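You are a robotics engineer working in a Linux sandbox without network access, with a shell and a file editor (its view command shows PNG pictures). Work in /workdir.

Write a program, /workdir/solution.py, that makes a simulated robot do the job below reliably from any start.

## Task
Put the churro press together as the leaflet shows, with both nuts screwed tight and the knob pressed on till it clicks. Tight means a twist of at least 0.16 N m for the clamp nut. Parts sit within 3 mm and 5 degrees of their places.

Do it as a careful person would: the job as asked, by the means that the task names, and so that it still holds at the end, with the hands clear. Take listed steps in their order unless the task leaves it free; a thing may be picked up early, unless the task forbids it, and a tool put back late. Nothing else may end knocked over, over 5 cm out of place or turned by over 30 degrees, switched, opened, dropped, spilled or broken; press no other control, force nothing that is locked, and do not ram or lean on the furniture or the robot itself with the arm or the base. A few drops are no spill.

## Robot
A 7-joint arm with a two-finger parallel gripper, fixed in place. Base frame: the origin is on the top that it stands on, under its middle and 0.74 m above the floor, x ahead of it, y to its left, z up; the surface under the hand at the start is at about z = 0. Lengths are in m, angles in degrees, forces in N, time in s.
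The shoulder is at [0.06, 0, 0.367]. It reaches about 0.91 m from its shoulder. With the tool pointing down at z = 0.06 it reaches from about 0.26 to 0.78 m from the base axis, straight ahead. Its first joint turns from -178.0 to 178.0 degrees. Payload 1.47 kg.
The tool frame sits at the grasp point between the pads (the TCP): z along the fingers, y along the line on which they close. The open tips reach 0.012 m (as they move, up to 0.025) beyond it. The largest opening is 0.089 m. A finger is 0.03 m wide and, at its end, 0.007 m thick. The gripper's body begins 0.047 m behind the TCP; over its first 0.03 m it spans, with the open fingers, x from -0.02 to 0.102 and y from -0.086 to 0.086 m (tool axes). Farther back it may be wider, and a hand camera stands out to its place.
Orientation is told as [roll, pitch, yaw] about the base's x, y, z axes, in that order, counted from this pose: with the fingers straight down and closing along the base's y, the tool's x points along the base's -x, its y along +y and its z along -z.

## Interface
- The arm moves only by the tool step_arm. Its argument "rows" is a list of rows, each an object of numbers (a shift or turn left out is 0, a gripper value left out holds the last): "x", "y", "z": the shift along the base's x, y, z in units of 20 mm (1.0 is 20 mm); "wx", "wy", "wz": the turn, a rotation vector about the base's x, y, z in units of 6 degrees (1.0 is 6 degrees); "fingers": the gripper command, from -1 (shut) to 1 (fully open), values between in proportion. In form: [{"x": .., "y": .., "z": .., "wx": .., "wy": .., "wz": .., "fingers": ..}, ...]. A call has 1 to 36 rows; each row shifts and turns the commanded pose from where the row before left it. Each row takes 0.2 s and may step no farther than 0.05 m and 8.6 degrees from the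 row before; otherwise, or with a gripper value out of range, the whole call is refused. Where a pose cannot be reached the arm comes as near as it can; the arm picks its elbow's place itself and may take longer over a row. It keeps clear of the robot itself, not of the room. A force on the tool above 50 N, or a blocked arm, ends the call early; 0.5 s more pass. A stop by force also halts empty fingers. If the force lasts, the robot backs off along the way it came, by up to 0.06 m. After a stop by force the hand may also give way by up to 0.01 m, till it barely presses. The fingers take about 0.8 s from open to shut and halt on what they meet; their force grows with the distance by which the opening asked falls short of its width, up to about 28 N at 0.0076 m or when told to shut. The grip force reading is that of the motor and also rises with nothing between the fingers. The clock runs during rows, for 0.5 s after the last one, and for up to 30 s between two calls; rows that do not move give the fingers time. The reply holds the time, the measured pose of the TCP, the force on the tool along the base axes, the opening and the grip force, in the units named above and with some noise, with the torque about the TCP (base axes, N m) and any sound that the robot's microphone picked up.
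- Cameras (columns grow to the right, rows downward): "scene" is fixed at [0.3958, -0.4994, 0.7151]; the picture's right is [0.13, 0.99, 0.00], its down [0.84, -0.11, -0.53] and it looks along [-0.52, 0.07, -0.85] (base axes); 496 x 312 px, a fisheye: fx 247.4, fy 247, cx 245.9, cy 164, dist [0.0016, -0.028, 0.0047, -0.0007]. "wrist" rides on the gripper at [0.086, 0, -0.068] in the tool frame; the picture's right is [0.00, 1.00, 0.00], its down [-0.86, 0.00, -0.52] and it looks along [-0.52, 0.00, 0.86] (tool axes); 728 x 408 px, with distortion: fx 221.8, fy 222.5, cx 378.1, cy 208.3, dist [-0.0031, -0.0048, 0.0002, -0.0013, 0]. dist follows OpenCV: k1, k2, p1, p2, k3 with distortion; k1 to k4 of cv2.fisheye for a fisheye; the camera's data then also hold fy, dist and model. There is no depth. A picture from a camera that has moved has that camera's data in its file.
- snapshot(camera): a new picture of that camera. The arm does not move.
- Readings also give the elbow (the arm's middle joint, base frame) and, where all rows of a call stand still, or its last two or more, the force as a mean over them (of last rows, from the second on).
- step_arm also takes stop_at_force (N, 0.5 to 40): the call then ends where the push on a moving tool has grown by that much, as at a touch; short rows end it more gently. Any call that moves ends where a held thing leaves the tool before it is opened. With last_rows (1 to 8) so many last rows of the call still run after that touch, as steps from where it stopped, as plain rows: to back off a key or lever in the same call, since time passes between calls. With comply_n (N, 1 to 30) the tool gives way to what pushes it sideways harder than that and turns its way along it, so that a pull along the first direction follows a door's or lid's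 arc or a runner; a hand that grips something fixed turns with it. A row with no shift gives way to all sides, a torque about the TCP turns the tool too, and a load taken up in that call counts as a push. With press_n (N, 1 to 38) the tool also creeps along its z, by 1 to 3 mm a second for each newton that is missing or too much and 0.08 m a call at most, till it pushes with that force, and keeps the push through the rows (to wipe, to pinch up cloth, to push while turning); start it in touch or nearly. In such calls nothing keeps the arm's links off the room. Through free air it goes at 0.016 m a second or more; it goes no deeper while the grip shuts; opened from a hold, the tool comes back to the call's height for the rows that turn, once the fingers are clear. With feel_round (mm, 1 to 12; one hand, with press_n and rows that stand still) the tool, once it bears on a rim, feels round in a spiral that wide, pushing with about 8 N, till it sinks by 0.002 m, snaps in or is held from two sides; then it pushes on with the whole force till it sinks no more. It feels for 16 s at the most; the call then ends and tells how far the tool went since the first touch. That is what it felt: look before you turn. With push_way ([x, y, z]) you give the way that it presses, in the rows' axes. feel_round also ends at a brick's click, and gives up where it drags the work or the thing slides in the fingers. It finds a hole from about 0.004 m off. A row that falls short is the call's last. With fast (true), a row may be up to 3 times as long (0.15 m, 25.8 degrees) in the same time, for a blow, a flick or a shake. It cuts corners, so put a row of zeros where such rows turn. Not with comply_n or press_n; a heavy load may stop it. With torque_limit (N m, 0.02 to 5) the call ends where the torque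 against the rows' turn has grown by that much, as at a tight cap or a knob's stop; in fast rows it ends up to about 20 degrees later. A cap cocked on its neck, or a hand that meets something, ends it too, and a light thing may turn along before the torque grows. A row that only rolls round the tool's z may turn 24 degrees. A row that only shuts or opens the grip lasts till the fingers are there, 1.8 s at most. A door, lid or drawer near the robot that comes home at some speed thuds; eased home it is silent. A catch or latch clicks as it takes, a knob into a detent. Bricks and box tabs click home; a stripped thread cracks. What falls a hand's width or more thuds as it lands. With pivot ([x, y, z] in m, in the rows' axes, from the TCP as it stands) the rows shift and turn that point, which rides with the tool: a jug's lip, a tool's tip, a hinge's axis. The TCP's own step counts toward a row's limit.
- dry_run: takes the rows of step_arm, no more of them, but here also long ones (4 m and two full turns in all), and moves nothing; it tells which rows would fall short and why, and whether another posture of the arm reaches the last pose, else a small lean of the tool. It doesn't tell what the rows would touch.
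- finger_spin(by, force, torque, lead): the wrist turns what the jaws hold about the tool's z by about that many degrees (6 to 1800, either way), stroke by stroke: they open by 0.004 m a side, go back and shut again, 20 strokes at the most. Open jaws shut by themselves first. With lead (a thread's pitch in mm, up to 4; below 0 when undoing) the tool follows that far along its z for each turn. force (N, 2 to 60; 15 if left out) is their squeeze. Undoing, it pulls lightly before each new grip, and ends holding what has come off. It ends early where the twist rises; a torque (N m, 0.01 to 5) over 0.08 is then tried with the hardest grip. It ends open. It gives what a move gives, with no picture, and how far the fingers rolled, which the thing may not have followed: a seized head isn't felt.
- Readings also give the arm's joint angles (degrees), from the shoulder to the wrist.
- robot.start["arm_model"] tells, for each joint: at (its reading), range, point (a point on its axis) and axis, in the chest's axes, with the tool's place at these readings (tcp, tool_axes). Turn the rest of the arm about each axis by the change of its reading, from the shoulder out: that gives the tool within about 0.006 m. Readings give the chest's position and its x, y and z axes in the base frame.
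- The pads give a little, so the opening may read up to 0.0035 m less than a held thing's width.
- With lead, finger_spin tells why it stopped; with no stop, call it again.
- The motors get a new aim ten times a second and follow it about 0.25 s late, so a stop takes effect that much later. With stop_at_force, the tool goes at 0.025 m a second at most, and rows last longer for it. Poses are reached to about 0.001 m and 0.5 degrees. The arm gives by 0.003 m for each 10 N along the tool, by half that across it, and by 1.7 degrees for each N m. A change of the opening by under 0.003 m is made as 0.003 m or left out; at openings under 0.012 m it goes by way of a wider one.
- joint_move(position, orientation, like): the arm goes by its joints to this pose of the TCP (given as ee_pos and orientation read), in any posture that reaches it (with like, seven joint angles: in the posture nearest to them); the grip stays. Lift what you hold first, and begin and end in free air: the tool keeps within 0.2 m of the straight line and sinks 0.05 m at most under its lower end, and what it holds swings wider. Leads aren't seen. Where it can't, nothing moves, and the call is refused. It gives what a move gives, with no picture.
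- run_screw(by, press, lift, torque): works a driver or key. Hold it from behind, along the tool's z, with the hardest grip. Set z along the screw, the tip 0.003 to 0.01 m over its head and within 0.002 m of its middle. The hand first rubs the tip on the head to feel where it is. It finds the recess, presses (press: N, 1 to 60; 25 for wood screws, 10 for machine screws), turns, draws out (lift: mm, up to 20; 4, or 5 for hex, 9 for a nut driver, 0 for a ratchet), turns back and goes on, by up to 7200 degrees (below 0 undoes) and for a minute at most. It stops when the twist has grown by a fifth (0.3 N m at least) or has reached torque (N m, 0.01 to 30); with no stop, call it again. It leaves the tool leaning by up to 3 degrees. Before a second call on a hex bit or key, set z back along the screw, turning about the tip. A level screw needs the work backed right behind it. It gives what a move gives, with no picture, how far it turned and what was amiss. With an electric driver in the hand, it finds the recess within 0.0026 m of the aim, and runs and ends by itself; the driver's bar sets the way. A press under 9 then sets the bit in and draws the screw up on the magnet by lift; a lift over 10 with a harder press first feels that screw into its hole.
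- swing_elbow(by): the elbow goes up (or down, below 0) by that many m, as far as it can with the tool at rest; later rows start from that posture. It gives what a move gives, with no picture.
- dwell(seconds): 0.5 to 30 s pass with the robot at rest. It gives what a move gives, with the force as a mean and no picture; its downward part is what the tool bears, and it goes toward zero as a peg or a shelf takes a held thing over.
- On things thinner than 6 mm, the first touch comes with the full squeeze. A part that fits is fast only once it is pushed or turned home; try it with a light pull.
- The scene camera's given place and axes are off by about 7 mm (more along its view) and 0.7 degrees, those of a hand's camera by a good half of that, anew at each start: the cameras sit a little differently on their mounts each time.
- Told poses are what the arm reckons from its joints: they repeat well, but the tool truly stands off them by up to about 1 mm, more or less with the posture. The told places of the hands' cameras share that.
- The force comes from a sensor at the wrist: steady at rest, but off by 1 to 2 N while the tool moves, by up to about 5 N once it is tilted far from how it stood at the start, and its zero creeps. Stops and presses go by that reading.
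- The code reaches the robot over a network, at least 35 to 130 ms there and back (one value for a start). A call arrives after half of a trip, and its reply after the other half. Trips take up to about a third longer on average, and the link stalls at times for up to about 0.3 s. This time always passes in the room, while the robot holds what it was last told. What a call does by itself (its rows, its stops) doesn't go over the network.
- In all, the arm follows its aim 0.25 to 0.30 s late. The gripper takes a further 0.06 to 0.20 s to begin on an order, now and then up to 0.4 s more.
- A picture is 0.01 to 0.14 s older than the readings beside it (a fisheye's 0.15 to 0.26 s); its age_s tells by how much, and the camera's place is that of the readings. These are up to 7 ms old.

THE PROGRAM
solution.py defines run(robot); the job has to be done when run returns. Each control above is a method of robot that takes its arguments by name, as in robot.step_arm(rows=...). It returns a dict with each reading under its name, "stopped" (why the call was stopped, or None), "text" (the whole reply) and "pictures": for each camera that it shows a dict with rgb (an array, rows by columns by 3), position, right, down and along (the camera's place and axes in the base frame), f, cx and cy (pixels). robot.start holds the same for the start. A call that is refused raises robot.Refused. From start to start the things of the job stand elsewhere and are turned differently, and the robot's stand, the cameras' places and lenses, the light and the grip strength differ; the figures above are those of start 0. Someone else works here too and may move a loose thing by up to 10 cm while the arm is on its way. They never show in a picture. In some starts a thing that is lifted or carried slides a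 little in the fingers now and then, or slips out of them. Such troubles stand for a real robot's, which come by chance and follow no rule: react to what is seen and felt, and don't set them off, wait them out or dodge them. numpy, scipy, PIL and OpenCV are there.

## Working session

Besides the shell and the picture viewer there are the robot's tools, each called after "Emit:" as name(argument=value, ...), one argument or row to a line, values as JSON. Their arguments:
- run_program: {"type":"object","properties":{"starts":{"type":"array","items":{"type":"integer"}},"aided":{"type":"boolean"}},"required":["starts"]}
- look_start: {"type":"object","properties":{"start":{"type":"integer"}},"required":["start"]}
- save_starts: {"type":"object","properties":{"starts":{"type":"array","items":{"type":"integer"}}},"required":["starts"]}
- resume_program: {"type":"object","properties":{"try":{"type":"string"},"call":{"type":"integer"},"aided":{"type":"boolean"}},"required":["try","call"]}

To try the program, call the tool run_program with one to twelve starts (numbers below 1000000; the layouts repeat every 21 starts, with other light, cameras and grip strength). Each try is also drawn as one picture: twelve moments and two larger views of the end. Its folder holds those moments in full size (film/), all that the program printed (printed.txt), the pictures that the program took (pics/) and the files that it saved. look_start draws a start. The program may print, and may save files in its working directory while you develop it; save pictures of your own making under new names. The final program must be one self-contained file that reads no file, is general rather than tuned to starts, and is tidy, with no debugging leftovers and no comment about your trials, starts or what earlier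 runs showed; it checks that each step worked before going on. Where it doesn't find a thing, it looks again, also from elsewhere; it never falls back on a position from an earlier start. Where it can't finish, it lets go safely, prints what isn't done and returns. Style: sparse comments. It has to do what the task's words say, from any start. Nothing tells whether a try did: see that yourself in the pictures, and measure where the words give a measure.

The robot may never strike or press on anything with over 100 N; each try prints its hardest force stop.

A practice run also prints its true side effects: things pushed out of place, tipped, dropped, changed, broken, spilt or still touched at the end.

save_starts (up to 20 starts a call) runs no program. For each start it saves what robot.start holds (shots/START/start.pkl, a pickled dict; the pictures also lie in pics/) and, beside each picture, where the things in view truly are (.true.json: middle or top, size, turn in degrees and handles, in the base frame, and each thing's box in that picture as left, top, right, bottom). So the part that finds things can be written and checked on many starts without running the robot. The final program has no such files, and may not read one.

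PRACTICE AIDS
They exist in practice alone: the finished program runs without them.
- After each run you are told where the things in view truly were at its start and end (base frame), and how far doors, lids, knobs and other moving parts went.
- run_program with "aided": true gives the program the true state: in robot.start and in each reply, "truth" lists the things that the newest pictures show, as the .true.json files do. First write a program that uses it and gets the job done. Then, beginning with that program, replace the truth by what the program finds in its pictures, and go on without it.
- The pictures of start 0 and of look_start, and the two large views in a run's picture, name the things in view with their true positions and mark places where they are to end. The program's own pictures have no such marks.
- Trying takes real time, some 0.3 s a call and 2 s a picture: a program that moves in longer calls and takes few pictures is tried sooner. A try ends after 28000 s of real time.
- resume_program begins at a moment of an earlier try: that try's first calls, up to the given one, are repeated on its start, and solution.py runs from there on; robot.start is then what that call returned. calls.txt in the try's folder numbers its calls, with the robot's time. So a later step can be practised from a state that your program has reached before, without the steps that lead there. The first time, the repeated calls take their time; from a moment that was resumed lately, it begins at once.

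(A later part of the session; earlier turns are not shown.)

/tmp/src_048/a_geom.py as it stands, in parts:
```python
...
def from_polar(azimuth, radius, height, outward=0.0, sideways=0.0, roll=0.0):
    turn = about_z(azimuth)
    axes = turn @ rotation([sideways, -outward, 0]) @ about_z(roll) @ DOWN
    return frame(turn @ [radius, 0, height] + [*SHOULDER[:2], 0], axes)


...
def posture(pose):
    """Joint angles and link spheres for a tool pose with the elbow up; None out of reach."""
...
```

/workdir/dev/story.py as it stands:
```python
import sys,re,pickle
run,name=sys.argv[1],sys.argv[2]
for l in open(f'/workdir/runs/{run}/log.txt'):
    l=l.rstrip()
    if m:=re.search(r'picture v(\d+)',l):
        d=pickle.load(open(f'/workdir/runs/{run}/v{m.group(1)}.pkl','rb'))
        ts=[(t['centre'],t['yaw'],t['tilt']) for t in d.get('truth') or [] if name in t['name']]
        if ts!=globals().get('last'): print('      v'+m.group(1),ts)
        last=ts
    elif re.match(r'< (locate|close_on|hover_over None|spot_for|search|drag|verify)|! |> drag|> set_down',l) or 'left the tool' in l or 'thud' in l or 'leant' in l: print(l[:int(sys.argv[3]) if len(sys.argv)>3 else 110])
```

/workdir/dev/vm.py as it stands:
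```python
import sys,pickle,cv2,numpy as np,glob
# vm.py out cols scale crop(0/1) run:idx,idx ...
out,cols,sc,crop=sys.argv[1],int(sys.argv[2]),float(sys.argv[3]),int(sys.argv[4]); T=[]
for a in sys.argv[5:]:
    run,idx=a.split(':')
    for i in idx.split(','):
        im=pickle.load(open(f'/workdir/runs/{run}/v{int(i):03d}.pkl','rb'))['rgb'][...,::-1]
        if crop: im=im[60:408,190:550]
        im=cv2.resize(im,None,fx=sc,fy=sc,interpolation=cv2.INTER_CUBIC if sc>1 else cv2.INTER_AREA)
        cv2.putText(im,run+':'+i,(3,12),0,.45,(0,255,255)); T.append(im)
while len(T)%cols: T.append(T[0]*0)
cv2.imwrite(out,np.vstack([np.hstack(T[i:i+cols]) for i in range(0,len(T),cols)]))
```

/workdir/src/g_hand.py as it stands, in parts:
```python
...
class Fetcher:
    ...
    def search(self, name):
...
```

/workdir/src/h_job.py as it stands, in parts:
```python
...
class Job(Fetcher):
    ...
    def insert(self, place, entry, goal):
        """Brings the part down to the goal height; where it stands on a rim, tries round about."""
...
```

Emit:
run_program(
  starts=[267,270,271,273,275,276,277,278,279,280,281,282],
  aided=true,
)

```text
start 267: the program ran to its end; ended at 1183 s after 802 calls; force stops 0; side effects: none; picture: runs/052_start267/film.png
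truly, at the start (base frame, m): press stand middle [0.222, -0.116, 0.122], turned -105.0 degrees; drip pan middle [0.269, 0.072, 0.009], turned -90.0 degrees; bridge plate middle [0.166, 0.156, 0.006], turned -98.0 degrees; nozzle holder middle [0.388, 0.171, 0.022], turned 1.0 degrees; star nozzle middle [0.439, -0.191, 0.019], turned -157.0 degrees; seal ring middle [0.344, 0.334, 0.004], turned -100.0 degrees; dough barrel middle [0.431, -0.322, 0.055], turned -157.0 degrees; dough plunger middle [0.235, -0.571, 0.076], turned 127.0 degrees; guide bar middle [0.162, -0.357, 0.007], turned -105.0 degrees; stop collar middle [0.355, -0.45, 0.006], turned -6.0 degrees; clamp nut middle [0.273, 0.295, 0.008], turned -117.0 degrees; clamp nut middle [0.096, -0.227, 0.008], turned -171.0 degrees; palm knob middle [0.298, -0.322, 0.017], turned 136.0 degrees
truly, at the end (base frame, m): press stand middle [0.236, -0.18, 0.122], turned -121.0 degrees; drip pan middle [0.234, -0.18, 0.024], turned -121.0 degrees; bridge plate middle [0.236, -0.179, 0.081], turned 59.0 degrees; nozzle holder middle [0.271, -0.046, 0.027], turned -93.0 degrees; star nozzle middle [0.168, -0.115, 0.025], turned -20.0 degrees; seal ring middle [0.348, 0.337, 0.004], turned -98.0 degrees; dough barrel middle [0.431, -0.322, 0.055], turned -157.0 degrees; dough plunger middle [0.235, -0.571, 0.076], turned 127.0 degrees; guide bar middle [0.156, -0.372, 0.007], turned -106.0 degrees; stop collar middle [0.355, -0.45, 0.006], turned -6.0 degrees; clamp nut middle [0.325, 0.302, 0.008], turned 175.0 degrees; clamp nut middle [0.096, -0.227, 0.008], turned -171.0 degrees; palm knob middle [0.298, -0.322, 0.017], turned 136.0 degrees
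drill pan [0.37 0.09 0.11]
Setback with the pan: the part slipped out of the fingers.
Setback with the plate: the part slipped out of the fingers.
drill plate [0.29 0.22 0.1 ]
Setback with the plate: the part slipped out of the fingers.
Setback with the plate: the part slipped out of the fingers.
The holder was felt to go in and lies nowhere else, but is not seen at its place.
Setback with the nozzle: the nozzle does not stay at its place.
Setback with the nozzle: there is no room to take the nozzle.
Setback with the nozzle: there is no room to take the nozzle.
Setback with the nozzle: there is no room to take the nozzle.
Setback with the nozzle: there is no room to take the nozzle.
Setback with the nozzle: there is no room to take the nozzle.
Setback with the nozzle: there is no room to take the nozzle.
Stopped: there is no room to take the nozzle. Not fitted: nozzle, ring, barrel, plunger, bar, first nut, second nut, collar, knob.

start 270: the program ran to its end; ended at 2132 s after 1272 calls; force stops 0; side effects: none; picture: runs/052_start270/film.png
truly, at the start (base frame, m): press stand middle [0.539, -0.092, 0.122], turned 49.0 degrees; drip pan middle [0.298, 0.221, 0.009], turned 131.0 degrees; bridge plate middle [0.21, 0.042, 0.006], turned -32.0 degrees; nozzle holder middle [0.26, 0.336, 0.022], turned -102.0 degrees; star nozzle middle [0.38, -0.037, 0.019], turned -143.0 degrees; seal ring middle [0.371, 0.084, 0.004], turned -174.0 degrees; dough barrel middle [0.69, -0.186, 0.055], turned -31.0 degrees; dough plunger middle [0.832, -0.073, 0.076], turned 17.0 degrees; guide bar middle [0.57, -0.312, 0.007], turned 32.0 degrees; stop collar middle [0.745, -0.048, 0.006], turned 168.0 degrees; clamp nut middle [0.079, 0.261,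 0.008], turned 172.0 degrees; clamp nut middle [0.426, -0.285, 0.008], turned 140.0 degrees; palm knob middle [0.629, -0.4, 0.017], turned 147.0 degrees
truly, at the end (base frame, m): press stand middle [0.539, -0.092, 0.122], turned 49.0 degrees; drip pan middle [0.54, -0.092, 0.024], turned 49.0 degrees; bridge plate middle [0.539, -0.092, 0.081], turned -131.0 degrees; nozzle holder middle [0.54, -0.093, 0.095], turned 177.0 degrees; dough barrel middle [0.541, -0.092, 0.163], turned 136.0 degrees; dough plunger middle [0.54, -0.092, 0.184], turned 4.0 degrees; guide bar middle [0.54, -0.092, 0.225], turned 49.0 degrees; clamp nut middle [0.635, -0.009, 0.015], turned 143.0 degrees; clamp nut middle [0.426, -0.285, 0.008], turned 140.0 degrees; palm knob middle [0.629, -0.4, 0.017], turned 147.0 degrees
drill barrel [ 0.69 -0.19  0.15]
Setback with the barrel: the part slipped out of the fingers.
drill plunger [ 0.72 -0.12  0.2 ]
Setback with the plunger: the part slipped out of the fingers.
Setback with the plunger: the part slipped out of the fingers.
Setback with the bar: the part slipped out of the fingers.
drill first nut [0.5  0.05 0.22]
Setback with the first nut: the part slipped out of the fingers.
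Setback with the first nut: there is no room to take the first nut.
Setback with the first nut: there is no room to take the first nut.
Setback with the first nut: there is no room to take the first nut.
Setback with the first nut: there is no room to take the first nut.
Setback with the first nut: there is no room to take the first nut.
Setback with the first nut: there is no room to take the first nut.
Stopped: there is no room to take the first nut. Not fitted: first nut, second nut, collar, knob.

start 271: the program ran to its end; ended at 1723 s after 852 calls; force stops 0; side effects: none; picture: runs/052_start271/film.png
truly, at the start (base frame, m): press stand middle [0.341, -0.35, 0.122], turned -151.0 degrees; drip pan middle [0.334, -0.13, 0.009], turned -77.0 degrees; bridge plate middle [0.181, -0.105, 0.006], turned -97.0 degrees; nozzle holder middle [0.39, 0.127, 0.022], turned 176.0 degrees; star nozzle middle [0.431, -0.176, 0.023], turned -56.0 degrees; seal ring middle [0.437, -0.082, 0.004], turned -146.0 degrees; dough barrel middle [0.31, -0.508, 0.055], turned 101.0 degrees; dough plunger middle [0.148, -0.485, 0.076], turned 53.0 degrees; guide bar middle [0.133, -0.654, 0.007], turned 10.0 degrees; stop collar middle [0.373, -0.753, 0.006], turned 163.0 degrees; clamp nut middle [0.357, -0.007, 0.008], turned 3.0 degrees; clamp nut middle [0.46, -0.712, 0.008], turned 163.0 degrees; palm knob middle [0.232, -0.55, 0.017], turned -152.0 degrees; churro press leaflet middle [0.593, -0.089, 0.133], turned -91.0 degrees; nozzle rest middle [0.431, -0.176, 0.016], turned 124.0 degrees
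truly, at the end (base frame, m): press stand middle [0.341, -0.349, 0.122], turned -151.0 degrees; drip pan middle [0.342, -0.348, 0.024], turned 29.0 degrees; bridge plate middle [0.342, -0.349, 0.081], turned -151.0 degrees; nozzle holder middle [0.343, -0.349, 0.095], turned 130.0 degrees; dough barrel middle [0.342, -0.349, 0.163], turned 133.0 degrees; dough plunger middle [0.342, -0.349, 0.184], turned 85.0 degrees; guide bar middle [0.342, -0.349, 0.225], turned -151.0 degrees; stop collar middle [0.342, -0.349, 0.238], turned -143.0 degrees; clamp nut middle [0.41, -0.312, 0.24], turned -57.0 degrees; clamp nut middle [0.273, -0.387, 0.24], turned -47.0 degrees; palm knob middle [0.342, -0.349, 0.265], turned -128.0 degrees; nozzle rest middle [0.431, -0.176, 0.016], turned 124.0 degrees
drill plate [ 0.17 -0.35  0.13]
Setback with the plate: the part slipped out of the fingers.
drill barrel [ 0.31 -0.51  0.18]
Setback with the barrel: the part slipped out of the fingers.
drill plunger [ 0.15 -0.48  0.23]
Setback with the plunger: the part slipped out of the fingers.
drill second nut [ 0.43 -0.2   0.17]
Setback with the second nut: the part slipped out of the fingers.
The churro press is put together.

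start 273: the program ran to its end; ended at 1923 s after 984 calls; force stops 0; side effects: none; picture: runs/052_start273/film.png
truly, at the start (base frame, m): press stand middle [0.278, -0.367, 0.122], turned 69.0 degrees; drip pan middle [0.289, -0.157, 0.009], turned -82.0 degrees; bridge plate middle [0.19, -0.118, 0.006], turned -80.0 degrees; nozzle holder middle [0.315, -0.005, 0.022], turned 0.0 degrees; star nozzle middle [0.395, -0.057, 0.019], turned -44.0 degrees; seal ring middle [0.333, 0.091, 0.004], turned -134.0 degrees; dough barrel middle [0.0, -0.453, 0.055], turned -7.0 degrees; dough plunger middle [0.607, -0.525, 0.076], turned 150.0 degrees; guide bar middle [0.287, -0.542, 0.007], turned 0.0 degrees; stop collar middle [0.213, -0.631, 0.006], turned -161.0 degrees; clamp nut middle [0.173, 0.064, 0.008], turned -139.0 degrees; clamp nut middle [0.183, -0.694, 0.008], turned -103.0 degrees; palm knob middle [0.436, -0.705, 0.017], turned 167.0 degrees
truly, at the end (base frame, m): press stand middle [0.277, -0.367, 0.122], turned 69.0 degrees; drip pan middle [0.278, -0.368, 0.024], turned -111.0 degrees; bridge plate middle [0.278, -0.366, 0.081], turned -111.0 degrees; nozzle holder middle [0.278, -0.366, 0.095], turned 18.0 degrees; dough barrel middle [0.279, -0.367, 0.163], turned 39.0 degrees; dough plunger middle [0.278, -0.367, 0.184], turned 158.0 degrees; guide bar middle [0.277, -0.367, 0.225], turned -111.0 degrees; stop collar middle [0.278, -0.368, 0.238], turned -71.0 degrees; clamp nut middle [0.305, -0.294, 0.24], turned 138.0 degrees; clamp nut middle [0.249, -0.439, 0.24], turned -13.0 degrees; palm knob middle [0.278, -0.367, 0.265], turned -102.0 degrees
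drill holder [ 0.39 -0.17  0.12]
Setback with the holder: the part slipped out of the fingers.
drill bar [ 0.35 -0.5   0.24]
Setback with the bar: the part slipped out of the fingers.
drill collar [ 0.24 -0.56  0.1 ]
Setback with the collar: the part slipped out of the fingers.
Setback with the knob: the part slipped out of the fingers.
drill knob [ 0.21 -0.53  0.22]
Setback with the knob: the part slipped out of the fingers.
Setback with the knob: the part slipped out of the fingers.
The churro press is put together.

start 275: the program ran to its end; ended at 1665 s after 820 calls; force stops 0; side effects: none; picture: runs/052_start275/film.png
truly, at the start (base frame, m): press stand middle [0.503, -0.044, 0.122], turned 138.0 degrees; drip pan middle [0.349, 0.115, 0.009], turned -53.0 degrees; bridge plate middle [0.232, -0.012, 0.006], turned -25.0 degrees; nozzle holder middle [0.189, 0.271, 0.022], turned -158.0 degrees; star nozzle middle [0.226, 0.353, 0.019], turned 34.0 degrees; seal ring middle [0.295, 0.227, 0.004], turned 31.0 degrees; dough barrel middle [0.578, -0.257, 0.055], turned 85.0 degrees; dough plunger middle [0.676, -0.152, 0.076], turned -47.0 degrees; guide bar middle [0.619, -0.345, 0.007], turned 55.0 degrees; stop collar middle [0.638, -0.001, 0.006], turned -109.0 degrees; clamp nut middle [0.315, 0.318, 0.008], turned 2.0 degrees; clamp nut middle [0.343, -0.237, 0.008], turned 35.0 degrees; palm knob middle [0.82, -0.299, 0.017], turned 112.0 degrees
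truly, at the end (base frame, m): press stand middle [0.503, -0.044, 0.122], turned 138.0 degrees; drip pan middle [0.502, -0.044, 0.024], turned -42.0 degrees; bridge plate middle [0.503, -0.044, 0.081], turned -42.0 degrees; nozzle holder middle [0.502, -0.044, 0.095], turned 130.0 degrees; dough barrel middle [0.503, -0.044, 0.163], turned 117.0 degrees; guide bar middle [0.503, -0.044, 0.225], turned -42.0 degrees; clamp nut middle [0.56, -0.097, 0.24], turned -30.0 degrees; clamp nut middle [0.445, 0.008, 0.24], turned 87.0 degrees; palm knob middle [0.503, -0.044, 0.265], turned 170.0 degrees
drill nozzle [0.29 0.32 0.15]
Setback with the nozzle: the part slipped out of the fingers.
drill barrel [ 0.57 -0.22  0.18]
Setback with the barrel: the part slipped out of the fingers.
drill bar [ 0.62 -0.35  0.07]
Setback with the bar: the part slipped out of the fingers.
drill collar [ 0.64 -0.    0.22]
Setback with the collar: the part slipped out of the fingers.
The churro press is put together.

start 276: the program ran to its end; ended at 1637 s after 814 calls; force stops 0; side effects: none; picture: runs/052_start276/film.png
truly, at the start (base frame, m): press stand middle [0.478, 0.041, 0.122], turned -139.0 degrees; drip pan middle [0.737, 0.147, 0.009], turned -158.0 degrees; bridge plate middle [0.489, 0.313, 0.006], turned -159.0 degrees; nozzle holder middle [0.623, 0.225, 0.022], turned 121.0 degrees; star nozzle middle [0.637, 0.405, 0.019], turned 22.0 degrees; seal ring middle [0.711, 0.36, 0.004], turned 74.0 degrees; dough barrel middle [0.538, -0.142, 0.055], turned -68.0 degrees; dough plunger middle [0.373, -0.122, 0.076], turned 28.0 degrees; guide bar middle [0.299, -0.216, 0.007], turned -42.0 degrees; stop collar middle [0.543, -0.234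, 0.006], turned -150.0 degrees; clamp nut middle [0.565, -0.02, 0.008], turned 47.0 degrees; clamp nut middle [0.258, -0.022, 0.008], turned 31.0 degrees; palm knob middle [0.364, -0.376, 0.017], turned -111.0 degrees; nozzle rest middle [0.668, 0.095, 0.016], turned 45.0 degrees
truly, at the end (base frame, m): press stand middle [0.478, 0.041, 0.122], turned -139.0 degrees; drip pan middle [0.477, 0.042, 0.024], turned -139.0 degrees; bridge plate middle [0.477, 0.041, 0.081], turned -139.0 degrees; nozzle holder middle [0.478, 0.041, 0.095], turned 114.0 degrees; dough barrel middle [0.478, 0.04, 0.163], turned -48.0 degrees; dough plunger middle [0.477, 0.04, 0.184], turned 177.0 degrees; guide bar middle [0.477, 0.041, 0.225], turned 41.0 degrees; stop collar middle [0.477, 0.04, 0.238], turned -27.0 degrees; clamp nut middle [0.419, -0.011, 0.24], turned -161.0 degrees; clamp nut middle [0.536, 0.092, 0.24], turned 121.0 degrees; palm knob middle [0.477, 0.04, 0.265], turned -55.0 degrees
drill plate [0.51 0.19 0.21]
Setback with the plate: the part slipped out of the fingers.
drill plunger [ 0.41 -0.08  0.26]
Setback with the plunger: the part slipped out of the fingers.
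drill first nut [ 0.49 -0.07  0.25]
Setback with the first nut: the part slipped out of the fingers.
Setback with the collar: the part slipped out of the fingers.
drill collar [ 0.54 -0.24  0.07]
Setback with the collar: the part slipped out of the fingers.
The churro press is put together.

start 277: the program ran to its end; ended at 1722 s after 868 calls; force stops 0; side effects: none; picture: runs/052_start277/film.png
truly, at the start (base frame, m): press stand middle [0.506, 0.167, 0.122], turned -58.0 degrees; drip pan middle [0.31, 0.082, 0.009], turned -21.0 degrees; bridge plate middle [0.356, -0.056, 0.006], turned 22.0 degrees; nozzle holder middle [0.195, 0.254, 0.022], turned 18.0 degrees; star nozzle middle [0.318, 0.254, 0.023], turned -13.0 degrees; dough barrel middle [0.713, 0.256, 0.055], turned -20.0 degrees; dough plunger middle [0.769, 0.352, 0.076], turned -93.0 degrees; guide bar middle [0.77, 0.092, 0.007], turned -163.0 degrees; stop collar middle [0.587, -0.013, 0.006], turned 114.0 degrees; clamp nut middle [0.193, 0.103, 0.008], turned -124.0 degrees; clamp nut middle [0.704, 0.331, 0.008], turned -113.0 degrees; palm knob middle [0.67, -0.16, 0.017], turned -145.0 degrees
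truly, at the end (base frame, m): press stand middle [0.506, 0.167, 0.122], turned -58.0 degrees; drip pan middle [0.507, 0.166, 0.024], turned -59.0 degrees; bridge plate middle [0.507, 0.168, 0.081], turned -58.0 degrees; nozzle holder middle [0.507, 0.168, 0.095], turned -45.0 degrees; dough barrel middle [0.507, 0.169, 0.163], turned -33.0 degrees; dough plunger middle [0.507, 0.168, 0.184], turned -101.0 degrees; guide bar middle [0.507, 0.167, 0.225], turned 122.0 degrees; stop collar middle [0.507, 0.168, 0.238], turned 136.0 degrees; clamp nut middle [0.465, 0.233, 0.24], turned -50.0 degrees; clamp nut middle [0.548, 0.101, 0.24], turned -92.0 degrees; palm knob middle [0.507, 0.168, 0.265], turned -158.0 degrees
drill plate [ 0.4  -0.03  0.1 ]
Setback with the plate: the part slipped out of the fingers.
drill nozzle [0.38 0.24 0.22]
Setback with the nozzle: the part slipped out of the fingers.
drill ring [0.55 0.26 0.1 ]
Setback with the ring: the part slipped out of the fingers.
drill knob [ 0.63 -0.01  0.11]
Setback with the knob: the part slipped out of the fingers.
The churro press is put together.

start 278: the program ran to its end; ended at 1751 s after 883 calls; force stops 0; side effects: none; picture: runs/052_start278/film.png
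truly, at the start (base frame, m): press stand middle [0.305, -0.16, 0.122], turned -90.0 degrees; drip pan middle [0.287, 0.026, 0.009], turned 108.0 degrees; bridge plate middle [0.182, 0.129, 0.006], turned -104.0 degrees; nozzle holder middle [0.397, 0.125, 0.022], turned 163.0 degrees; star nozzle middle [0.45, -0.258, 0.019], turned -144.0 degrees; seal ring middle [0.409, 0.24, 0.004], turned 159.0 degrees; dough barrel middle [0.219, -0.339, 0.055], turned 172.0 degrees; dough plunger middle [0.52, -0.371, 0.076], turned 138.0 degrees; guide bar middle [0.199, -0.519, 0.007], turned 137.0 degrees; stop collar middle [0.326, -0.506, 0.006], turned -151.0 degrees; clamp nut middle [0.341, 0.223, 0.008], turned -86.0 degrees; clamp nut middle [0.416, -0.118, 0.008], turned -149.0 degrees; palm knob middle [0.415, -0.034, 0.017], turned -75.0 degrees; nozzle rest middle [0.405, 0.04, 0.016], turned 90.0 degrees
truly, at the end (base frame, m): press stand middle [0.305, -0.16, 0.122], turned -90.0 degrees; drip pan middle [0.305, -0.16, 0.024], turned 90.0 degrees; bridge plate middle [0.305, -0.16, 0.081], turned -90.0 degrees; nozzle holder middle [0.304, -0.16, 0.095], turned 107.0 degrees; dough barrel middle [0.304, -0.161, 0.163], turned -158.0 degrees; guide bar middle [0.304, -0.161, 0.225], turned 90.0 degrees; stop collar middle [0.304, -0.161, 0.238], turned -109.0 degrees; clamp nut middle [0.304, -0.238, 0.24], turned 65.0 degrees; clamp nut middle [0.305, -0.082, 0.24], turned -92.0 degrees; palm knob middle [0.303, -0.161, 0.265], turned -98.0 degrees
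drill pan [0.31 0.03 0.19]
Setback with the pan: the part slipped out of the fingers.
drill holder [0.4  0.12 0.09]
Setback with the holder: the part slipped out of the fingers.
drill first nut [ 0.41 -0.04  0.16]
Setback with the first nut: the part slipped out of the fingers.
drill collar [ 0.36 -0.33  0.13]
Setback with the collar: the part slipped out of the fingers.
Setback with the knob: the part slipped out of the fingers.
The churro press is put together.

start 279: the program ran to its end; ended at 1607 s after 781 calls; force stops 0; side effects: none; picture: runs/052_start279/film.png
truly, at the start (base frame, m): press stand middle [0.302, 0.233, 0.122], turned -92.0 degrees; drip pan middle [0.417, 0.537, 0.009], turned 145.0 degrees; bridge plate middle [0.113, 0.475, 0.006], turned -61.0 degrees; nozzle holder middle [0.245, 0.459, 0.022], turned -51.0 degrees; star nozzle middle [0.301, 0.605, 0.019], turned 2.0 degrees; seal ring middle [0.293, 0.698, 0.004], turned -33.0 degrees; dough barrel middle [0.181, -0.19, 0.055], turned 46.0 degrees; dough plunger middle [0.4, 0.059, 0.076], turned 58.0 degrees; guide bar middle [0.319, -0.043, 0.007], turned -159.0 degrees; stop collar middle [0.529, 0.177, 0.006], turned -64.0 degrees; clamp nut middle [0.34, 0.416, 0.008], turned -174.0 degrees; clamp nut middle [0.448, -0.074, 0.008], turned 78.0 degrees; palm knob middle [0.434, 0.365, 0.017], turned -67.0 degrees
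truly, at the end (base frame, m): press stand middle [0.302, 0.233, 0.122], turned -92.0 degrees; drip pan middle [0.3, 0.234, 0.024], turned -92.0 degrees; bridge plate middle [0.301, 0.233, 0.081], turned -92.0 degrees; nozzle holder middle [0.3, 0.233, 0.095], turned -74.0 degrees; dough barrel middle [0.301, 0.233, 0.163], turned -171.0 degrees; guide bar middle [0.301, 0.233, 0.225], turned -92.0 degrees; stop collar middle [0.302, 0.234, 0.238], turned 36.0 degrees; clamp nut middle [0.299, 0.155, 0.24], turned -116.0 degrees; clamp nut middle [0.304, 0.31, 0.24], turned -145.0 degrees; palm knob middle [0.302, 0.234, 0.265], turned -84.0 degrees
drill nozzle [0.33 0.41 0.21]
Setback with the nozzle: the part slipped out of the fingers.
drill ring [0.33 0.37 0.19]
Setback with the ring: the part slipped out of the fingers.
drill barrel [ 0.28 -0.24  0.18]
Setback with the barrel: the part slipped out of the fingers.
drill plunger [0.37 0.14 0.26]
Setback with the plunger: the part slipped out of the fingers.
The churro press is put together.

start 280: the program ran to its end; ended at 1691 s after 813 calls; force stops 0; side effects: none; picture: runs/052_start280/film.png
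truly, at the start (base frame, m): press stand middle [0.256, 0.1, 0.122], turned 165.0 degrees; drip pan middle [0.219, 0.405, 0.009], turned 129.0 degrees; bridge plate middle [0.063, 0.292, 0.006], turned -72.0 degrees; nozzle holder middle [0.278, 0.521, 0.022], turned -165.0 degrees; star nozzle middle [0.216, 0.281, 0.019], turned -106.0 degrees; seal ring middle [0.357, 0.372, 0.004], turned -164.0 degrees; dough barrel middle [0.444, -0.206, 0.055], turned -102.0 degrees; dough plunger middle [0.354, -0.149, 0.076], turned -14.0 degrees; guide bar middle [0.064, -0.323, 0.007], turned -159.0 degrees; stop collar middle [0.344, -0.062, 0.006], turned -27.0 degrees; clamp nut middle [0.073, 0.511, 0.008], turned -152.0 degrees; palm knob middle [0.321, -0.268, 0.017], turned 124.0 degrees
truly, at the end (base frame, m): press stand middle [0.256, 0.1, 0.122], turned 165.0 degrees; drip pan middle [0.257, 0.099, 0.024], turned -15.0 degrees; bridge plate middle [0.256, 0.099, 0.081], turned 165.0 degrees; nozzle holder middle [0.255, 0.1, 0.095], turned 174.0 degrees; dough barrel middle [0.256, 0.099, 0.163], turned 14.0 degrees; guide bar middle [0.256, 0.099, 0.225], turned -15.0 degrees; stop collar middle [0.256, 0.099, 0.238], turned -30.0 degrees; clamp nut middle [0.332, 0.081, 0.24], turned 46.0 degrees; clamp nut middle [0.181, 0.12, 0.24], turned 172.0 degrees; palm knob middle [0.257, 0.098, 0.265], turned -165.0 degrees; churro press leaflet middle [0.543, 0.313, 0.133], turned -89.0 degrees; nozzle rest middle [0.352, 0.285, 0.016], turned 82.0 degrees
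drill holder [0.36 0.29 0.12]
Setback with the holder: the part slipped out of the fingers.
drill ring [0.35 0.14 0.25]
Setback with the ring: the part slipped out of the fingers.
drill barrel [ 0.46 -0.13  0.18]
Setback with the barrel: the part slipped out of the fingers.
Setback with the bar: the part slipped out of the fingers.
drill bar [ 0.38 -0.06  0.24]
Setback with the bar: the part slipped out of the fingers.
The churro press is put together.

start 281: the program ran to its end; ended at 1884 s after 981 calls; force stops 0; side effects: none; picture: runs/052_start281/film.png
truly, at the start (base frame, m): press stand middle [0.283, -0.351, 0.122], turned -85.0 degrees; drip pan middle [0.285, -0.087, 0.009], turned 97.0 degrees; bridge plate middle [0.123, -0.221, 0.006], turned -89.0 degrees; nozzle holder middle [0.406, 0.045, 0.022], turned 143.0 degrees; star nozzle middle [0.411, -0.26, 0.019], turned -69.0 degrees; seal ring middle [0.425, -0.087, 0.004], turned 131.0 degrees; dough barrel middle [0.43, -0.494, 0.055], turned -163.0 degrees; dough plunger middle [0.422, -0.719, 0.076], turned -128.0 degrees; guide bar middle [0.078, -0.524, 0.007], turned 14.0 degrees; stop collar middle [0.238, -0.614, 0.006], turned -107.0 degrees; clamp nut middle [0.184, -0.012, 0.008], turned -91.0 degrees; clamp nut middle [0.24, -0.528, 0.008], turned -41.0 degrees; palm knob middle [0.326, -0.522, 0.017], turned 167.0 degrees
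truly, at the end (base frame, m): press stand middle [0.283, -0.351, 0.122], turned -85.0 degrees; drip pan middle [0.284, -0.351, 0.024], turned 95.0 degrees; bridge plate middle [0.284, -0.35, 0.081], turned -85.0 degrees; nozzle holder middle [0.284, -0.351, 0.095], turned 67.0 degrees; dough barrel middle [0.284, -0.351, 0.163], turned -169.0 degrees; guide bar middle [0.284, -0.351, 0.225], turned 95.0 degrees; stop collar middle [0.285, -0.351, 0.238], turned -93.0 degrees; clamp nut middle [0.277, -0.273, 0.24], turned -172.0 degrees; clamp nut middle [0.289, -0.429, 0.24], turned 42.0 degrees; palm knob middle [0.285, -0.351, 0.265], turned 171.0 degrees
drill pan [ 0.37 -0.25  0.11]
Setback with the pan: the part slipped out of the fingers.
Setback with the pan: the part slipped out of the fingers.
drill holder [ 0.36 -0.26  0.12]
Setback with the holder: the part slipped out of the fingers.
Setback with the nozzle: the part slipped out of the fingers.
drill nozzle [ 0.19 -0.49  0.24]
Setback with the nozzle: the part slipped out of the fingers.
drill collar [ 0.25 -0.58  0.1 ]
Setback with the collar: the part slipped out of the fingers.
The churro press is put together.

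start 282: the program ran to its end; ended at 1702 s after 843 calls; force stops 0; side effects: none; picture: runs/052_start282/film.png
truly, at the start (base frame, m): press stand middle [0.51, -0.132, 0.122], turned -48.0 degrees; drip pan middle [0.362, -0.018, 0.009], turned -35.0 degrees; bridge plate middle [0.24, -0.079, 0.006], turned -66.0 degrees; nozzle holder middle [0.191, 0.185, 0.022], turned 144.0 degrees; star nozzle middle [0.594, -0.03, 0.019], turned 74.0 degrees; seal ring middle [0.393, 0.117, 0.004], turned -43.0 degrees; dough barrel middle [0.454, -0.336, 0.055], turned -157.0 degrees; dough plunger middle [0.839, -0.271, 0.076], turned -11.0 degrees; guide bar middle [0.639, -0.461, 0.007], turned -116.0 degrees; stop collar middle [0.633, -0.279, 0.006], turned 22.0 degrees; clamp nut middle [0.415, 0.224, 0.008], turned 118.0 degrees; clamp nut middle [0.762, -0.329, 0.008], turned -53.0 degrees; palm knob middle [0.716, -0.092, 0.017], turned -111.0 degrees
truly, at the end (base frame, m): press stand middle [0.51, -0.132, 0.122], turned -48.0 degrees; drip pan middle [0.511, -0.133, 0.024], turned -48.0 degrees; bridge plate middle [0.51, -0.133, 0.081], turned -48.0 degrees; nozzle holder middle [0.511, -0.133, 0.095], turned 115.0 degrees; dough barrel middle [0.511, -0.133, 0.163], turned -135.0 degrees; guide bar middle [0.511, -0.133, 0.225], turned 132.0 degrees; stop collar middle [0.511, -0.133, 0.238], turned -150.0 degrees; clamp nut middle [0.562, -0.19, 0.24], turned -119.0 degrees; clamp nut middle [0.458, -0.074, 0.24], turned 0.0 degrees; palm knob middle [0.51, -0.133, 0.265], turned -119.0 degrees
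drill pan [ 0.41 -0.03  0.23]
Setback with the pan: the part slipped out of the fingers.
drill plate [ 0.37 -0.1   0.25]
Setback with the plate: the part slipped out of the fingers.
drill nozzle [ 0.55 -0.09  0.21]
Setback with the nozzle: the part slipped out of the fingers.
Setback with the bar: the part slipped out of the fingers.
drill collar [ 0.63 -0.3   0.16]
Setback with the collar: the part slipped out of the fingers.
The churro press is put together.
```

```bash
cd /workdir; python3 dev/story.py 052_start267 stand 130 | head -70
```

```text
      v000 [([0.222, -0.116, 0.122], -105.0, 0)]
< locate <269.0 71.6 0.0 h89.7 t0.0>
< close_on True <-0.7 -26.7 31.5 h-179.8 t179.9>
! put_in Failed the part slipped out of the fingers
< search True
< locate <269.8 101.8 18.0 h86.6 t180.0>
< hover_over None
< locate <271.6 100.9 18.0 h86.6 t180.0>
< close_on True <-20.2 -0.0 23.8 h-180.0 t29.8>
> set_down
< spot_for_held (<108.4 -553.6 71.5 h95.0 t110.0> ((<273.4 130.7 73.4 h-93.4 t150.0> <273.4 130.7 103.4 h-93.4 t150.0> <273.4
< hover_over None
< locate <106.2 -531.1 0.0 h-84.9 t0.0>
< close_on True <-0.9 26.3 32.0 h-179.9 t179.7>
< verify True
< locate <166.1 156.1 0.0 h82.4 t0.0>
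< close_on True <-49.2 0.2 61.3 h179.8 t150.1>
> set_down
< spot_for_held (<52.1 351.5 28.6 h10.0 t150.1> ((<194.5 234.4 73.8 h-97.6 t150.0> <194.5 234.4 100.0 h-97.6 t150.0> <194.5 23
   #198 step_ 14 t 333.9 [0.1472, 0.3239, 0.0995] [-0.4, -23.6, -46.9] F [0.2, -0.7, -0.4] M [0.09, 0.02, 0.02] op 0.0418 0.1 J [7
! set_down Failed the part slipped out of the fingers
! take Failed the part slipped out of the fingers
< search True
< locate <194.0 263.8 0.0 h118.4 t0.0>
< close_on True <-0.4 -23.0 27.3 h180.0 t179.9>
! put_in Failed the part slipped out of the fingers
< search True
< locate <265.7 233.4 0.0 h99.8 t0.0>
< close_on True <0.3 22.9 27.1 h180.0 t179.9>
   #298 step_ 14 t 472.4 [0.2669, 0.2439, 0.1015] [0.2, 0.1, -84.2] F [0.2, -0.2, -0.6] M [0.04, 0.03, 0.0] op 0.0 21.1 J [41, 4, 
! put_in Failed the part slipped out of the fingers
< search True
< locate <227.7 237.2 0.0 h99.2 t0.0>
< close_on True <0.0 -22.9 27.2 h179.9 t179.6>
< verify True
      v071 [([0.236, -0.18, 0.122], -121.0, 0)]
< locate <388.5 170.6 0.0 h-0.0 t0.0>
< close_on True <-0.5 -0.0 47.2 h-121.9 t179.9>
< verify False
< verify False
< search False
< locate <439.1 -191.5 0.0 h-0.0 t0.0>
< close_on True <-0.0 -0.0 47.9 h168.5 t180.0>
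< verify False
< verify False
< search True
> drag nozzle
! drag Failed there is no room to take the nozzle
! hover_over Failed there is no room to take the nozzle
! take Failed there is no room to take the nozzle
< verify False
< verify False
< search True
> drag nozzle
! drag Failed there is no room to take the nozzle
! hover_over Failed there is no room to take the nozzle
! take Failed there is no room to take the nozzle
< search True
> drag nozzle
! drag Failed there is no room to take the nozzle
! hover_over Failed there is no room to take the nozzle
! take Failed there is no room to take the nozzle
< search True
> drag nozzle
! drag Failed there is no room to take the nozzle
! hover_over Failed there is no room to take the nozzle
! take Failed there is no room to take the nozzle
< search True
> drag nozzle
! drag Failed there is no room to take the nozzle
```

```bash
cd /workdir; n=$(grep -n "picture v071" runs/052_start267/log.txt | cut -d: -f1); sed -n "$((n-22)),$((n+3))p" runs/052_start267/log.txt | cut -c1-250; python3 dev/vm.py /tmp/a.png 2 1 0 052_start267:69,70,71,72
```

```text
   #367 step_ 1 t 591.1 [0.1993, -0.1095, 0.1018] [-0.2, 0.2, 75.1] F [0.5, -0.1, -0.6] M [0.02, 0.07, 0.0] op 0.0248 0.1 J [7, -80, -94, 181, -95, 80, 113] 
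< put_in None
   #368 step_ 3 t 592.3 [0.1993, -0.1096, 0.1144] [-0.2, 0.2, 75.0] F [0.4, -0.4, -0.8] M [0.07, 0.07, 0.0] op 0.0248 0.0 J [6, -82, -89, 181, -90, 81, 112] ["out of reach, approached as far as the arm can: row 3 (row 3: the arm would meet the robot'
   #369 step_ 1 t 593.7 [0.1993, -0.1096, 0.1144] [-0.2, 0.2, 75.0] F [0.4, -0.4, -1.0] M [0.07, 0.07, 0.0] op 0.0595 0.1 J [6, -82, -89, 181, -90, 81, 112] 
   #370 step_ 3 t 594.5 [0.1993, -0.1096, 0.1144] [-0.2, 0.2, 75.0] F [0.5, -0.5, -1.0] M [0.08, 0.08, -0.01] op 0.0595 0.0 J [6, -82, -89, 181, -90, 81, 112] ["out of reach, approached as far as the arm can: row 1 (row 1: the arm would meet the robo
   #371 picture v070
> verify plate v70
  fit <221.1 -116.1 74.8 h75.2 t0.0> inhand <-0.0 -22.7 40.0 h-0.1 t179.7> 0.82
< verify True
< fit_part None
> fit_part holder
> take holder
> hover_over holder ()
   #372 step_ 5 t 595.4 [0.1993, -0.1096, 0.1144] [-0.2, 0.2, 75.0] F [0.3, -0.6, -1.0] M [0.09, 0.04, 0.0] op 0.0595 0.0 J [6, -82, -89, 181, -90, 81, 112] ["out of reach, approached as far as the arm can: row 1 (row 1: the arm would meet the robot'
   #373 step_ 13 t 596.2 [0.1993, -0.1096, 0.1144] [-0.2, 0.2, 75.0] F [0.6, -0.5, -0.9] M [0.08, 0.09, 0.0] op 0.0595 0.0 J [6, -82, -89, 181, -90, 81, 112] ["out of reach, approached as far as the arm can: row 1 (row 1: the arm would meet the robot
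   #374 joint t 598.7 [0.3193, -0.2037, 0.4203] [-0.1, 0.2, 74.9] F [0.6, -0.2, -0.7] M [0.03, 0.09, 0.0] op 0.0595 0.1 J [-38, -29, 0, 129, 0, 80, 67] 
   #375 step_ 1 t 600.1 [0.3191, -0.2037, 0.4201] [-0.1, 0.2, 74.9] F [0.5, 0.0, -0.8] M [0.0, 0.06, 0.0] op 0.0887 0.0 J [-38, -29, 0, 129, 0, 80, 67] 
   #376 dry every row is in reach
   #377 step_ 9 t 602.7 [0.3992, -0.0658, 0.3628] [-0.1, 0.0, 142.0] F [0.5, -0.4, -0.7] M [0.08, 0.08, 0.01] op 0.0887 0.2 J [-16, -26, 5, 136, 2, 70, 25] 
   #378 step_ 9 t 605.1 [0.4069, 0.1012, 0.3051] [0.0, -0.3, -151.3] F [0.3, -0.5, -0.9] M [0.09, 0.04, 0.0] op 0.0887 0.0 J [4, -20, 11, 140, 4, 60, -16] 
   #379 step_ 5 t 606.7 [0.3839, 0.1743, 0.2792] [0.0, -0.1, -121.8] F [0.5, -0.3, -0.8] M [0.05, 0.07, 0.0] op 0.0887 0.1 J [13, -17, 14, 142, 5, 55, -34] 
   #380 joint t 607.8 [0.3844, 0.1743, 0.2806] [0.0, -0.1, -121.8] F [0.6, -0.4, -0.7] M [0.06, 0.1, 0.0] op 0.0887 0.0 J [27, -16, 1, 142, 0, 55, -30] 
   #381 picture v071
   #382 step_ 1 t 609.6 [0.3843, 0.1744, 0.2804] [0.0, -0.1, -121.8] F [0.5, -0.4, -0.8] M [0.06, 0.07, -0.01] op 0.0707 0.1 J [27, -16, 1, 142, 0, 55, -30] 
   #383 step_ 6 6 t 617.4 [0.3844, 0.1743, 0.1062] [0.0, -0.1, -121.8] F [0.3, -0.5, -0.8] M [0.08, 0.04, 0.0] op 0.0707 0.0 J [26, 10, 2, 150, -1, 20, -29] 
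   #384 picture v072
```

View /tmp/a.png

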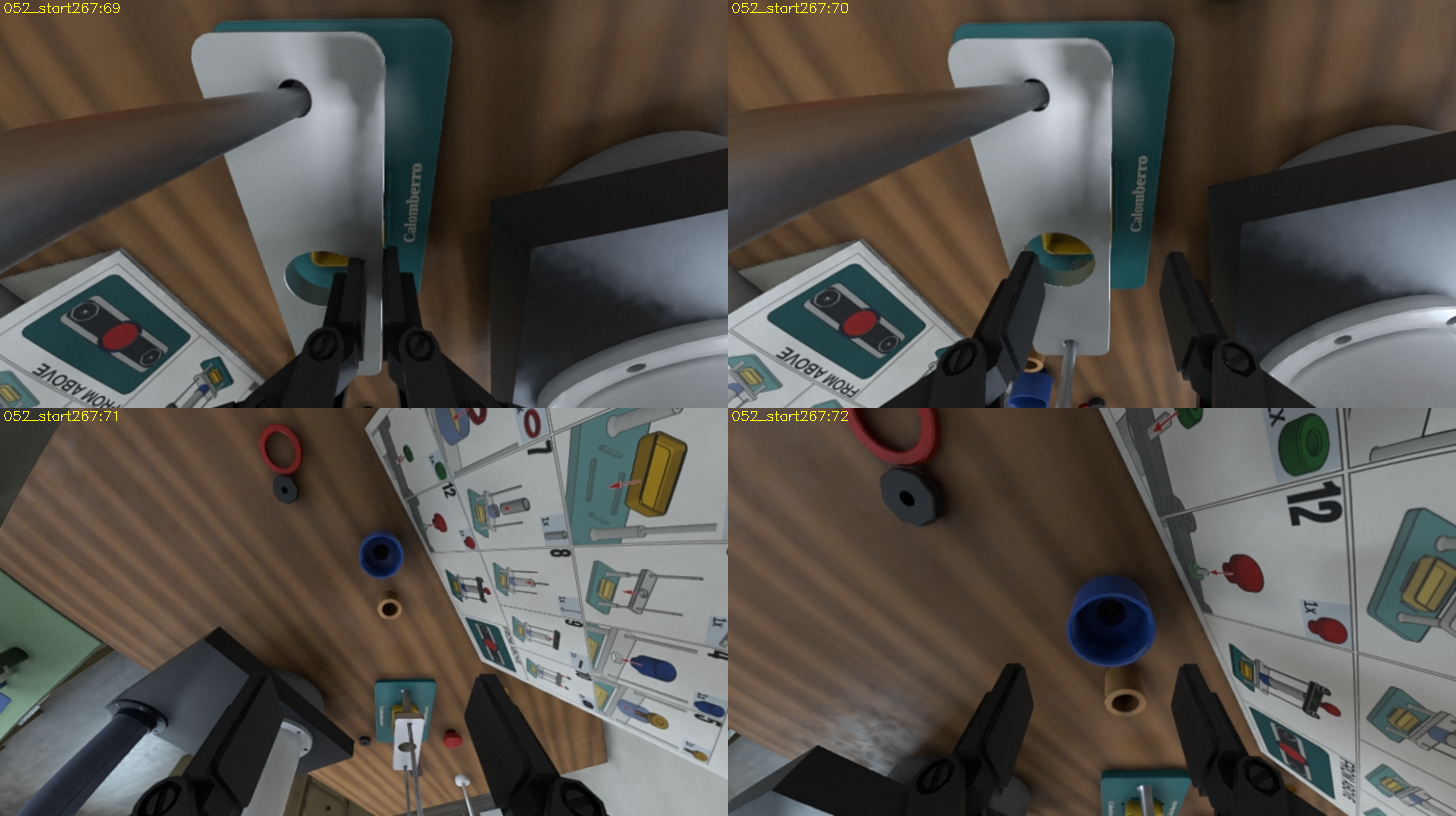

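```bash
cd /workdir; n=$(grep -n "picture v071" runs/052_start267/log.txt | cut -d: -f1); sed -n "$((n-62)),$((n-22))p" runs/052_start267/log.txt | cut -c1-200; grep -m1 "would meet" runs/052_start267/log.txt | cut -c150-500; echo; for f in runs/0[345]*/log.txt; do c=$(grep -c "would meet the robot" $f); [ $c -gt 0 ] && echo -n "$f:$c "; done
```

```text
   #352 step_ 14 t 557.3 [0.2327, -0.136, 0.2968] [-0.3, 0.2, 75.5] F [0.3, -0.5, -3.6] M [0.11, 0.11, 0.0] op 0.0081 26.2 J [-31, -54, -6, 163, -6, 71, 72] 
   #353 step_ 2 6 t 559.8 [0.1994, -0.1102, 0.2966] [-0.3, 0.2, 75.5] F [0.1, -0.6, -3.8] M [0.11, 0.09, 0.01] op 0.0081 26.2 J [-31, -68, -6, 168, -6, 80, 72] 
> check_held
   #354 picture v066
< check_held False <0.0 -22.9 27.2 h179.9 t179.6>
   #355 step_ 4 t 561.3 [0.1996, -0.1099, 0.2842] [-0.3, 0.2, 75.5] F [0.4, -0.2, -3.5] M [0.06, 0.14, 0.0] op 0.0081 25.9 J [-31, -68, -6, 170, -6, 78, 72] 
> lower <221.7 -116.2 75.5 h-104.6 t0.0> 0.245 0.0755
   #356 step_ 36 2.5 t 569.1 [0.1992, -0.1104, 0.1675] [-0.2, 0.2, 75.5] F [0.4, -0.3, -3.5] M [0.06, 0.12, 0.01] op 0.0081 25.5 J [-2, -75, -60, 181, -60, 74, 104] 
   #357 step_ 23 2.5 t 570.6 [0.1995, -0.1101, 0.1678] [-0.2, 0.3, 75.6] F [0.3, -0.6, -3.6] M [0.11, 0.1, 0.0] op 0.0081 26.3 J [7, -90, -69, 180, -69, 90, 111] ["stop 2: FORCE lies on the row's line
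< lower None <221.8 -116.0 140.7 h-104.3 t0.1>
> check_held
   #358 picture v067
  fit <227.5 237.3 -0.5 h99.3 t0.0> inhand <0.0 -23.0 27.2 h179.9 t179.6> 0.91
  fit <221.1 -116.6 140.7 h-104.4 t0.1> inhand <-0.1 -22.9 27.2 h179.9 t179.5> 0.67
  fit <221.2 -116.6 140.7 h-104.4 t0.2> inhand <-0.1 -22.9 27.3 h179.9 t179.5> 0.65
< check_held False <0.0 -22.9 27.2 h179.9 t179.6>
> feel_round
   #359 step_ 2 3 3 t 583.4 [0.1987, -0.1107, 0.1141] [-0.3, 0.2, 75.5] F [0.3, -0.2, -3.9] M [0.06, 0.11, 0.0] op 0.0081 25.5 J [6, -82, -90, 181, -90, 82, 111] 
< feel_round None
> check_held
   #360 picture v068
  fit <227.5 237.3 -0.5 h99.3 t0.0> inhand <0.0 -23.0 27.2 h179.9 t179.6> 0.91
  fit <220.8 -117.2 87.2 h-104.4 t0.2> inhand <-0.1 -22.9 27.3 h179.9 t179.5> 0.69
  fit <220.8 -117.2 87.2 h-104.4 t0.3> inhand <-0.2 -22.9 27.3 h179.9 t179.5> 0.70
< check_held False <0.0 -22.9 27.2 h179.9 t179.6>
   #361 step_ 2 t 584.7 [0.1986, -0.1106, 0.1165] [-0.3, 0.2, 75.5] F [0.0, -0.6, -3.9] M [0.11, 0.08, 0.01] op 0.0081 25.7 J [5, -83, -89, 181, -89, 82, 111] 
   #362 step_ 1 t 585.5 [0.1989, -0.1105, 0.1158] [-0.2, 0.2, 75.0] F [0.3, -0.4, -3.8] M [0.08, 0.1, 0.0] op 0.0081 26.0 J [6, -82, -89, 181, -90, 82, 112] 
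> lower <221.0 -116.6 0.0 h-104.6 t0.0> 0.245 0.0755
   #363 step_ 10 2.5 t 587.8 [0.1991, -0.1108, 0.1015] [-0.2, 0.2, 75.0] F [0.5, 0.0, -3.4] M [0.07, 0.12, 0.01] op 0.0081 26.1 J [7, -80, -94, 180, -95, 80, 113] ["stop 9: FORCE lies on the row's lin
< lower None <221.3 -116.9 74.4 h-104.9 t0.1>
> check_held
   #364 picture v069
  fit <227.5 237.3 -0.5 h99.3 t0.0> inhand <0.0 -23.0 27.2 h179.9 t179.6> 0.91
  fit <220.9 -117.2 74.9 h-104.9 t0.2> inhand <-0.2 -22.9 27.2 h179.9 t179.5> 0.66
  fit <221.0 -117.1 74.9 h-104.8 t0.2> inhand <-0.2 -22.9 27.2 h179.8 t179.5> 0.66
< check_held False <0.0 -22.9 27.2 h179.9 t179.6>
   #365 step_ 1 t 588.8 [0.1991, -0.1108, 0.1016] [-0.2, 0.2, 75.0] F [0.6, 0.0, -3.6] M [0.07, 0.15, 0.0] op 0.0081 26.0 J [7, -80, -94, 180, -95, 80, 113] 
> ease [0.0004 0.0007]
   #366 step_ 2 2.5 t 589.9 [0.1993, -0.1096, 0.1018] [-0.2, 0.2, 75.1] F [0.3, -0.1, -3.4] M [0.05, 0.11, 0.0] op 0.0081 26.0 J [7, -80, -94, 181, -95, 80, 113] 
< ease True
   #367 step_ 1 t 591.1 [0.1993, -0.1095, 0.1018] [-0.2, 0.2, 75.1] F [0.5, -0.1, -0.6] M [0.02, 0.07, 0.0] op 0.0248 0.1 J [7, -80, -94, 181, -95, 80, 113] 
1, 112] ["out of reach, approached as far as the arm can: row 3 (row 3: the arm would meet the robot's body; short by 0.007 m and 0.0 degrees)"]

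runs/031_start47/log.txt:2 runs/038_start146/log.txt:2 runs/039_start47/log.txt:2 runs/040_start209/log.txt:3 runs/042_start215/log.txt:6 runs/042_start224/log.txt:6 runs/044_start236/log.txt:2 runs/046_start242/log.txt:1 runs/048_start251/log.txt:11 runs/048_start257/log.txt:2 runs/051_start266/log.txt:9 runs/051_start272/log.txt:2 runs/052_start267/log.txt:4 runs/052_start270/log.txt:8 runs/052_start278/log.txt:2 
```

```bash
cd /workdir; cat > /tmp/j4.py <<'E'
import sys; sys.path.insert(0,'/workdir/dev')
from crop import *
for r in (0.16,0.177,0.19,0.2,0.21,0.22,0.24):
    print(r,[round(posture(from_polar(-0.6,r,z)).joints[3],1).item() if posture(from_polar(-0.6,r,z)) else None for z in (0.02,0.05,0.08,0.1,0.12,0.15,0.18,0.22,0.26,0.3)])
E
python3 /tmp/j4.py; for f in runs/0[345]*/log.txt; do python3 - $f <<'E'
import sys,re
t=open(sys.argv[1]).read()
step=None; worst={}
for l in t.split('\n'):
    if l.startswith('> put_in'): step=l[9:]
    if l.startswith('< fit_part') or l.startswith('> take'): step=None
    m=re.search(r' J \[(.*?)\]',l)
    if m and step:
        j=eval(m.group(1))
        if j[3]>=179 or abs(j[2])>40: worst[step]=max(worst.get(step,(0,0)),(abs(j[2]),j[3]))
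if worst: print(sys.argv[1].split('/')[1],worst)
E
done
```

```text
0.16 [179.8, 179.8, 179.8, None, None, None, 179.8, 179.8, 175.3, 168.5]
0.177 [179.4, 179.8, 179.8, 179.8, 179.8, 179.8, 179.8, 179.4, 173.5, 167.0]
0.19 [177.5, 179.8, 179.8, 179.8, 179.8, 179.8, 179.8, 177.6, 172.0, 165.7]
0.2 [176.0, 179.3, 179.8, 179.8, 179.8, 179.8, 179.8, 176.1, 170.8, 164.7]
0.21 [174.5, 177.6, 179.8, 179.8, 179.8, 179.8, 178.5, 174.6, 169.5, 163.6]
0.22 [172.9, 175.9, 178.0, 178.8, 179.0, 178.4, 176.7, 173.0, 168.1, 162.4]
0.24 [169.7, 172.4, 174.2, 174.9, 175.2, 174.6, 173.1, 169.8, 165.2, 159.8]
031_start34 {'second nut': (41, 145)}
031_start36 {'plate': (92, 180), 'holder': (44, 181), 'nozzle': (40, 181), 'ring': (43, 181), 'first nut': (102, 154)}
031_start42 {'first nut': (51, 116)}
031_start43 {'first nut': (62, 150)}
031_start45 {'first nut': (42, 144)}
032_start49 {'holder': (14, 179), 'ring': (2, 179)}
032_start50 {'first nut': (49, 118)}
032_start52 {'plate': (4, 180), 'first nut': (45, 158)}
032_start53 {'second nut': (44, 144)}
032_start54 {'first nut': (65, 146)}
032_start55 {'second nut': (41, 145)}
032_start56 {'second nut': (43, 164)}
032_start57 {'plate': (88, 180), 'holder': (41, 181), 'nozzle': (36, 181), 'ring': (38, 181), 'first nut': (102, 153), 'second nut': (106, 156)}
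038_start157 {'plate': (1, 180), 'first nut': (55, 157)}
038_start57 {'plate': (87, 181), 'holder': (40, 181), 'nozzle': (38, 181), 'ring': (41, 181), 'barrel': (50, 173), 'first nut': (56, 159)}
039_start157 {'plate': (2, 180), 'first nut': (49, 157)}
039_start200 {'second nut': (42, 144)}
039_start201 {'first nut': (66, 145)}
039_start202 {'second nut': (41, 145)}
040_start204 {'pan': (4, 179), 'plate': (89, 180), 'holder': (43, 181), 'nozzle': (36, 181), 'ring': (35, 181), 'first nut': (50, 162)}
040_start210 {'first nut': (50, 116)}
040_start213 {'first nut': (42, 144)}
042_start211 {'first nut': (62, 151)}
042_start217 {'plate': (33, 181), 'holder': (2, 179), 'nozzle': (12, 179), 'ring': (2, 179)}
042_start218 {'first nut': (54, 120)}
042_start220 {'first nut': (47, 158)}
042_start221 {'second nut': (42, 144)}
042_start222 {'first nut': (65, 144)}
044_start238 {'holder': (6, 179), 'nozzle': (2, 179), 'ring': (0, 179)}
044_start239 {'first nut': (54, 119)}
044_start241 {'plate': (5, 180), 'first nut': (52, 157)}
044_start243 {'first nut': (66, 145)}
044_start246 {'plate': (89, 180), 'holder': (41, 181), 'nozzle': (37, 181), 'ring': (37, 181), 'first nut': (48, 162), 'second nut': (43, 169)}
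048_start252 {'first nut': (50, 121)}
048_start253 {'first nut': (62, 150)}
048_start258 {'first nut': (42, 157)}
050_start259 {'holder': (3, 179), 'nozzle': (13, 179)}
050_start262 {'plate': (6, 180)}
051_start263 {'second nut': (44, 144)}
051_start264 {'first nut': (65, 145)}
051_start274 {'first nut': (61, 151)}
052_start267 {'plate': (94, 181), 'holder': (40, 181), 'nozzle': (39, 181)}
052_start273 {'first nut': (51, 120)}
052_start276 {'first nut': (45, 144)}
052_start280 {'plate': (14, 181), 'holder': (2, 179), 'nozzle': (12, 179), 'ring': (3, 179)}
052_start281 {'first nut': (55, 120)}
```

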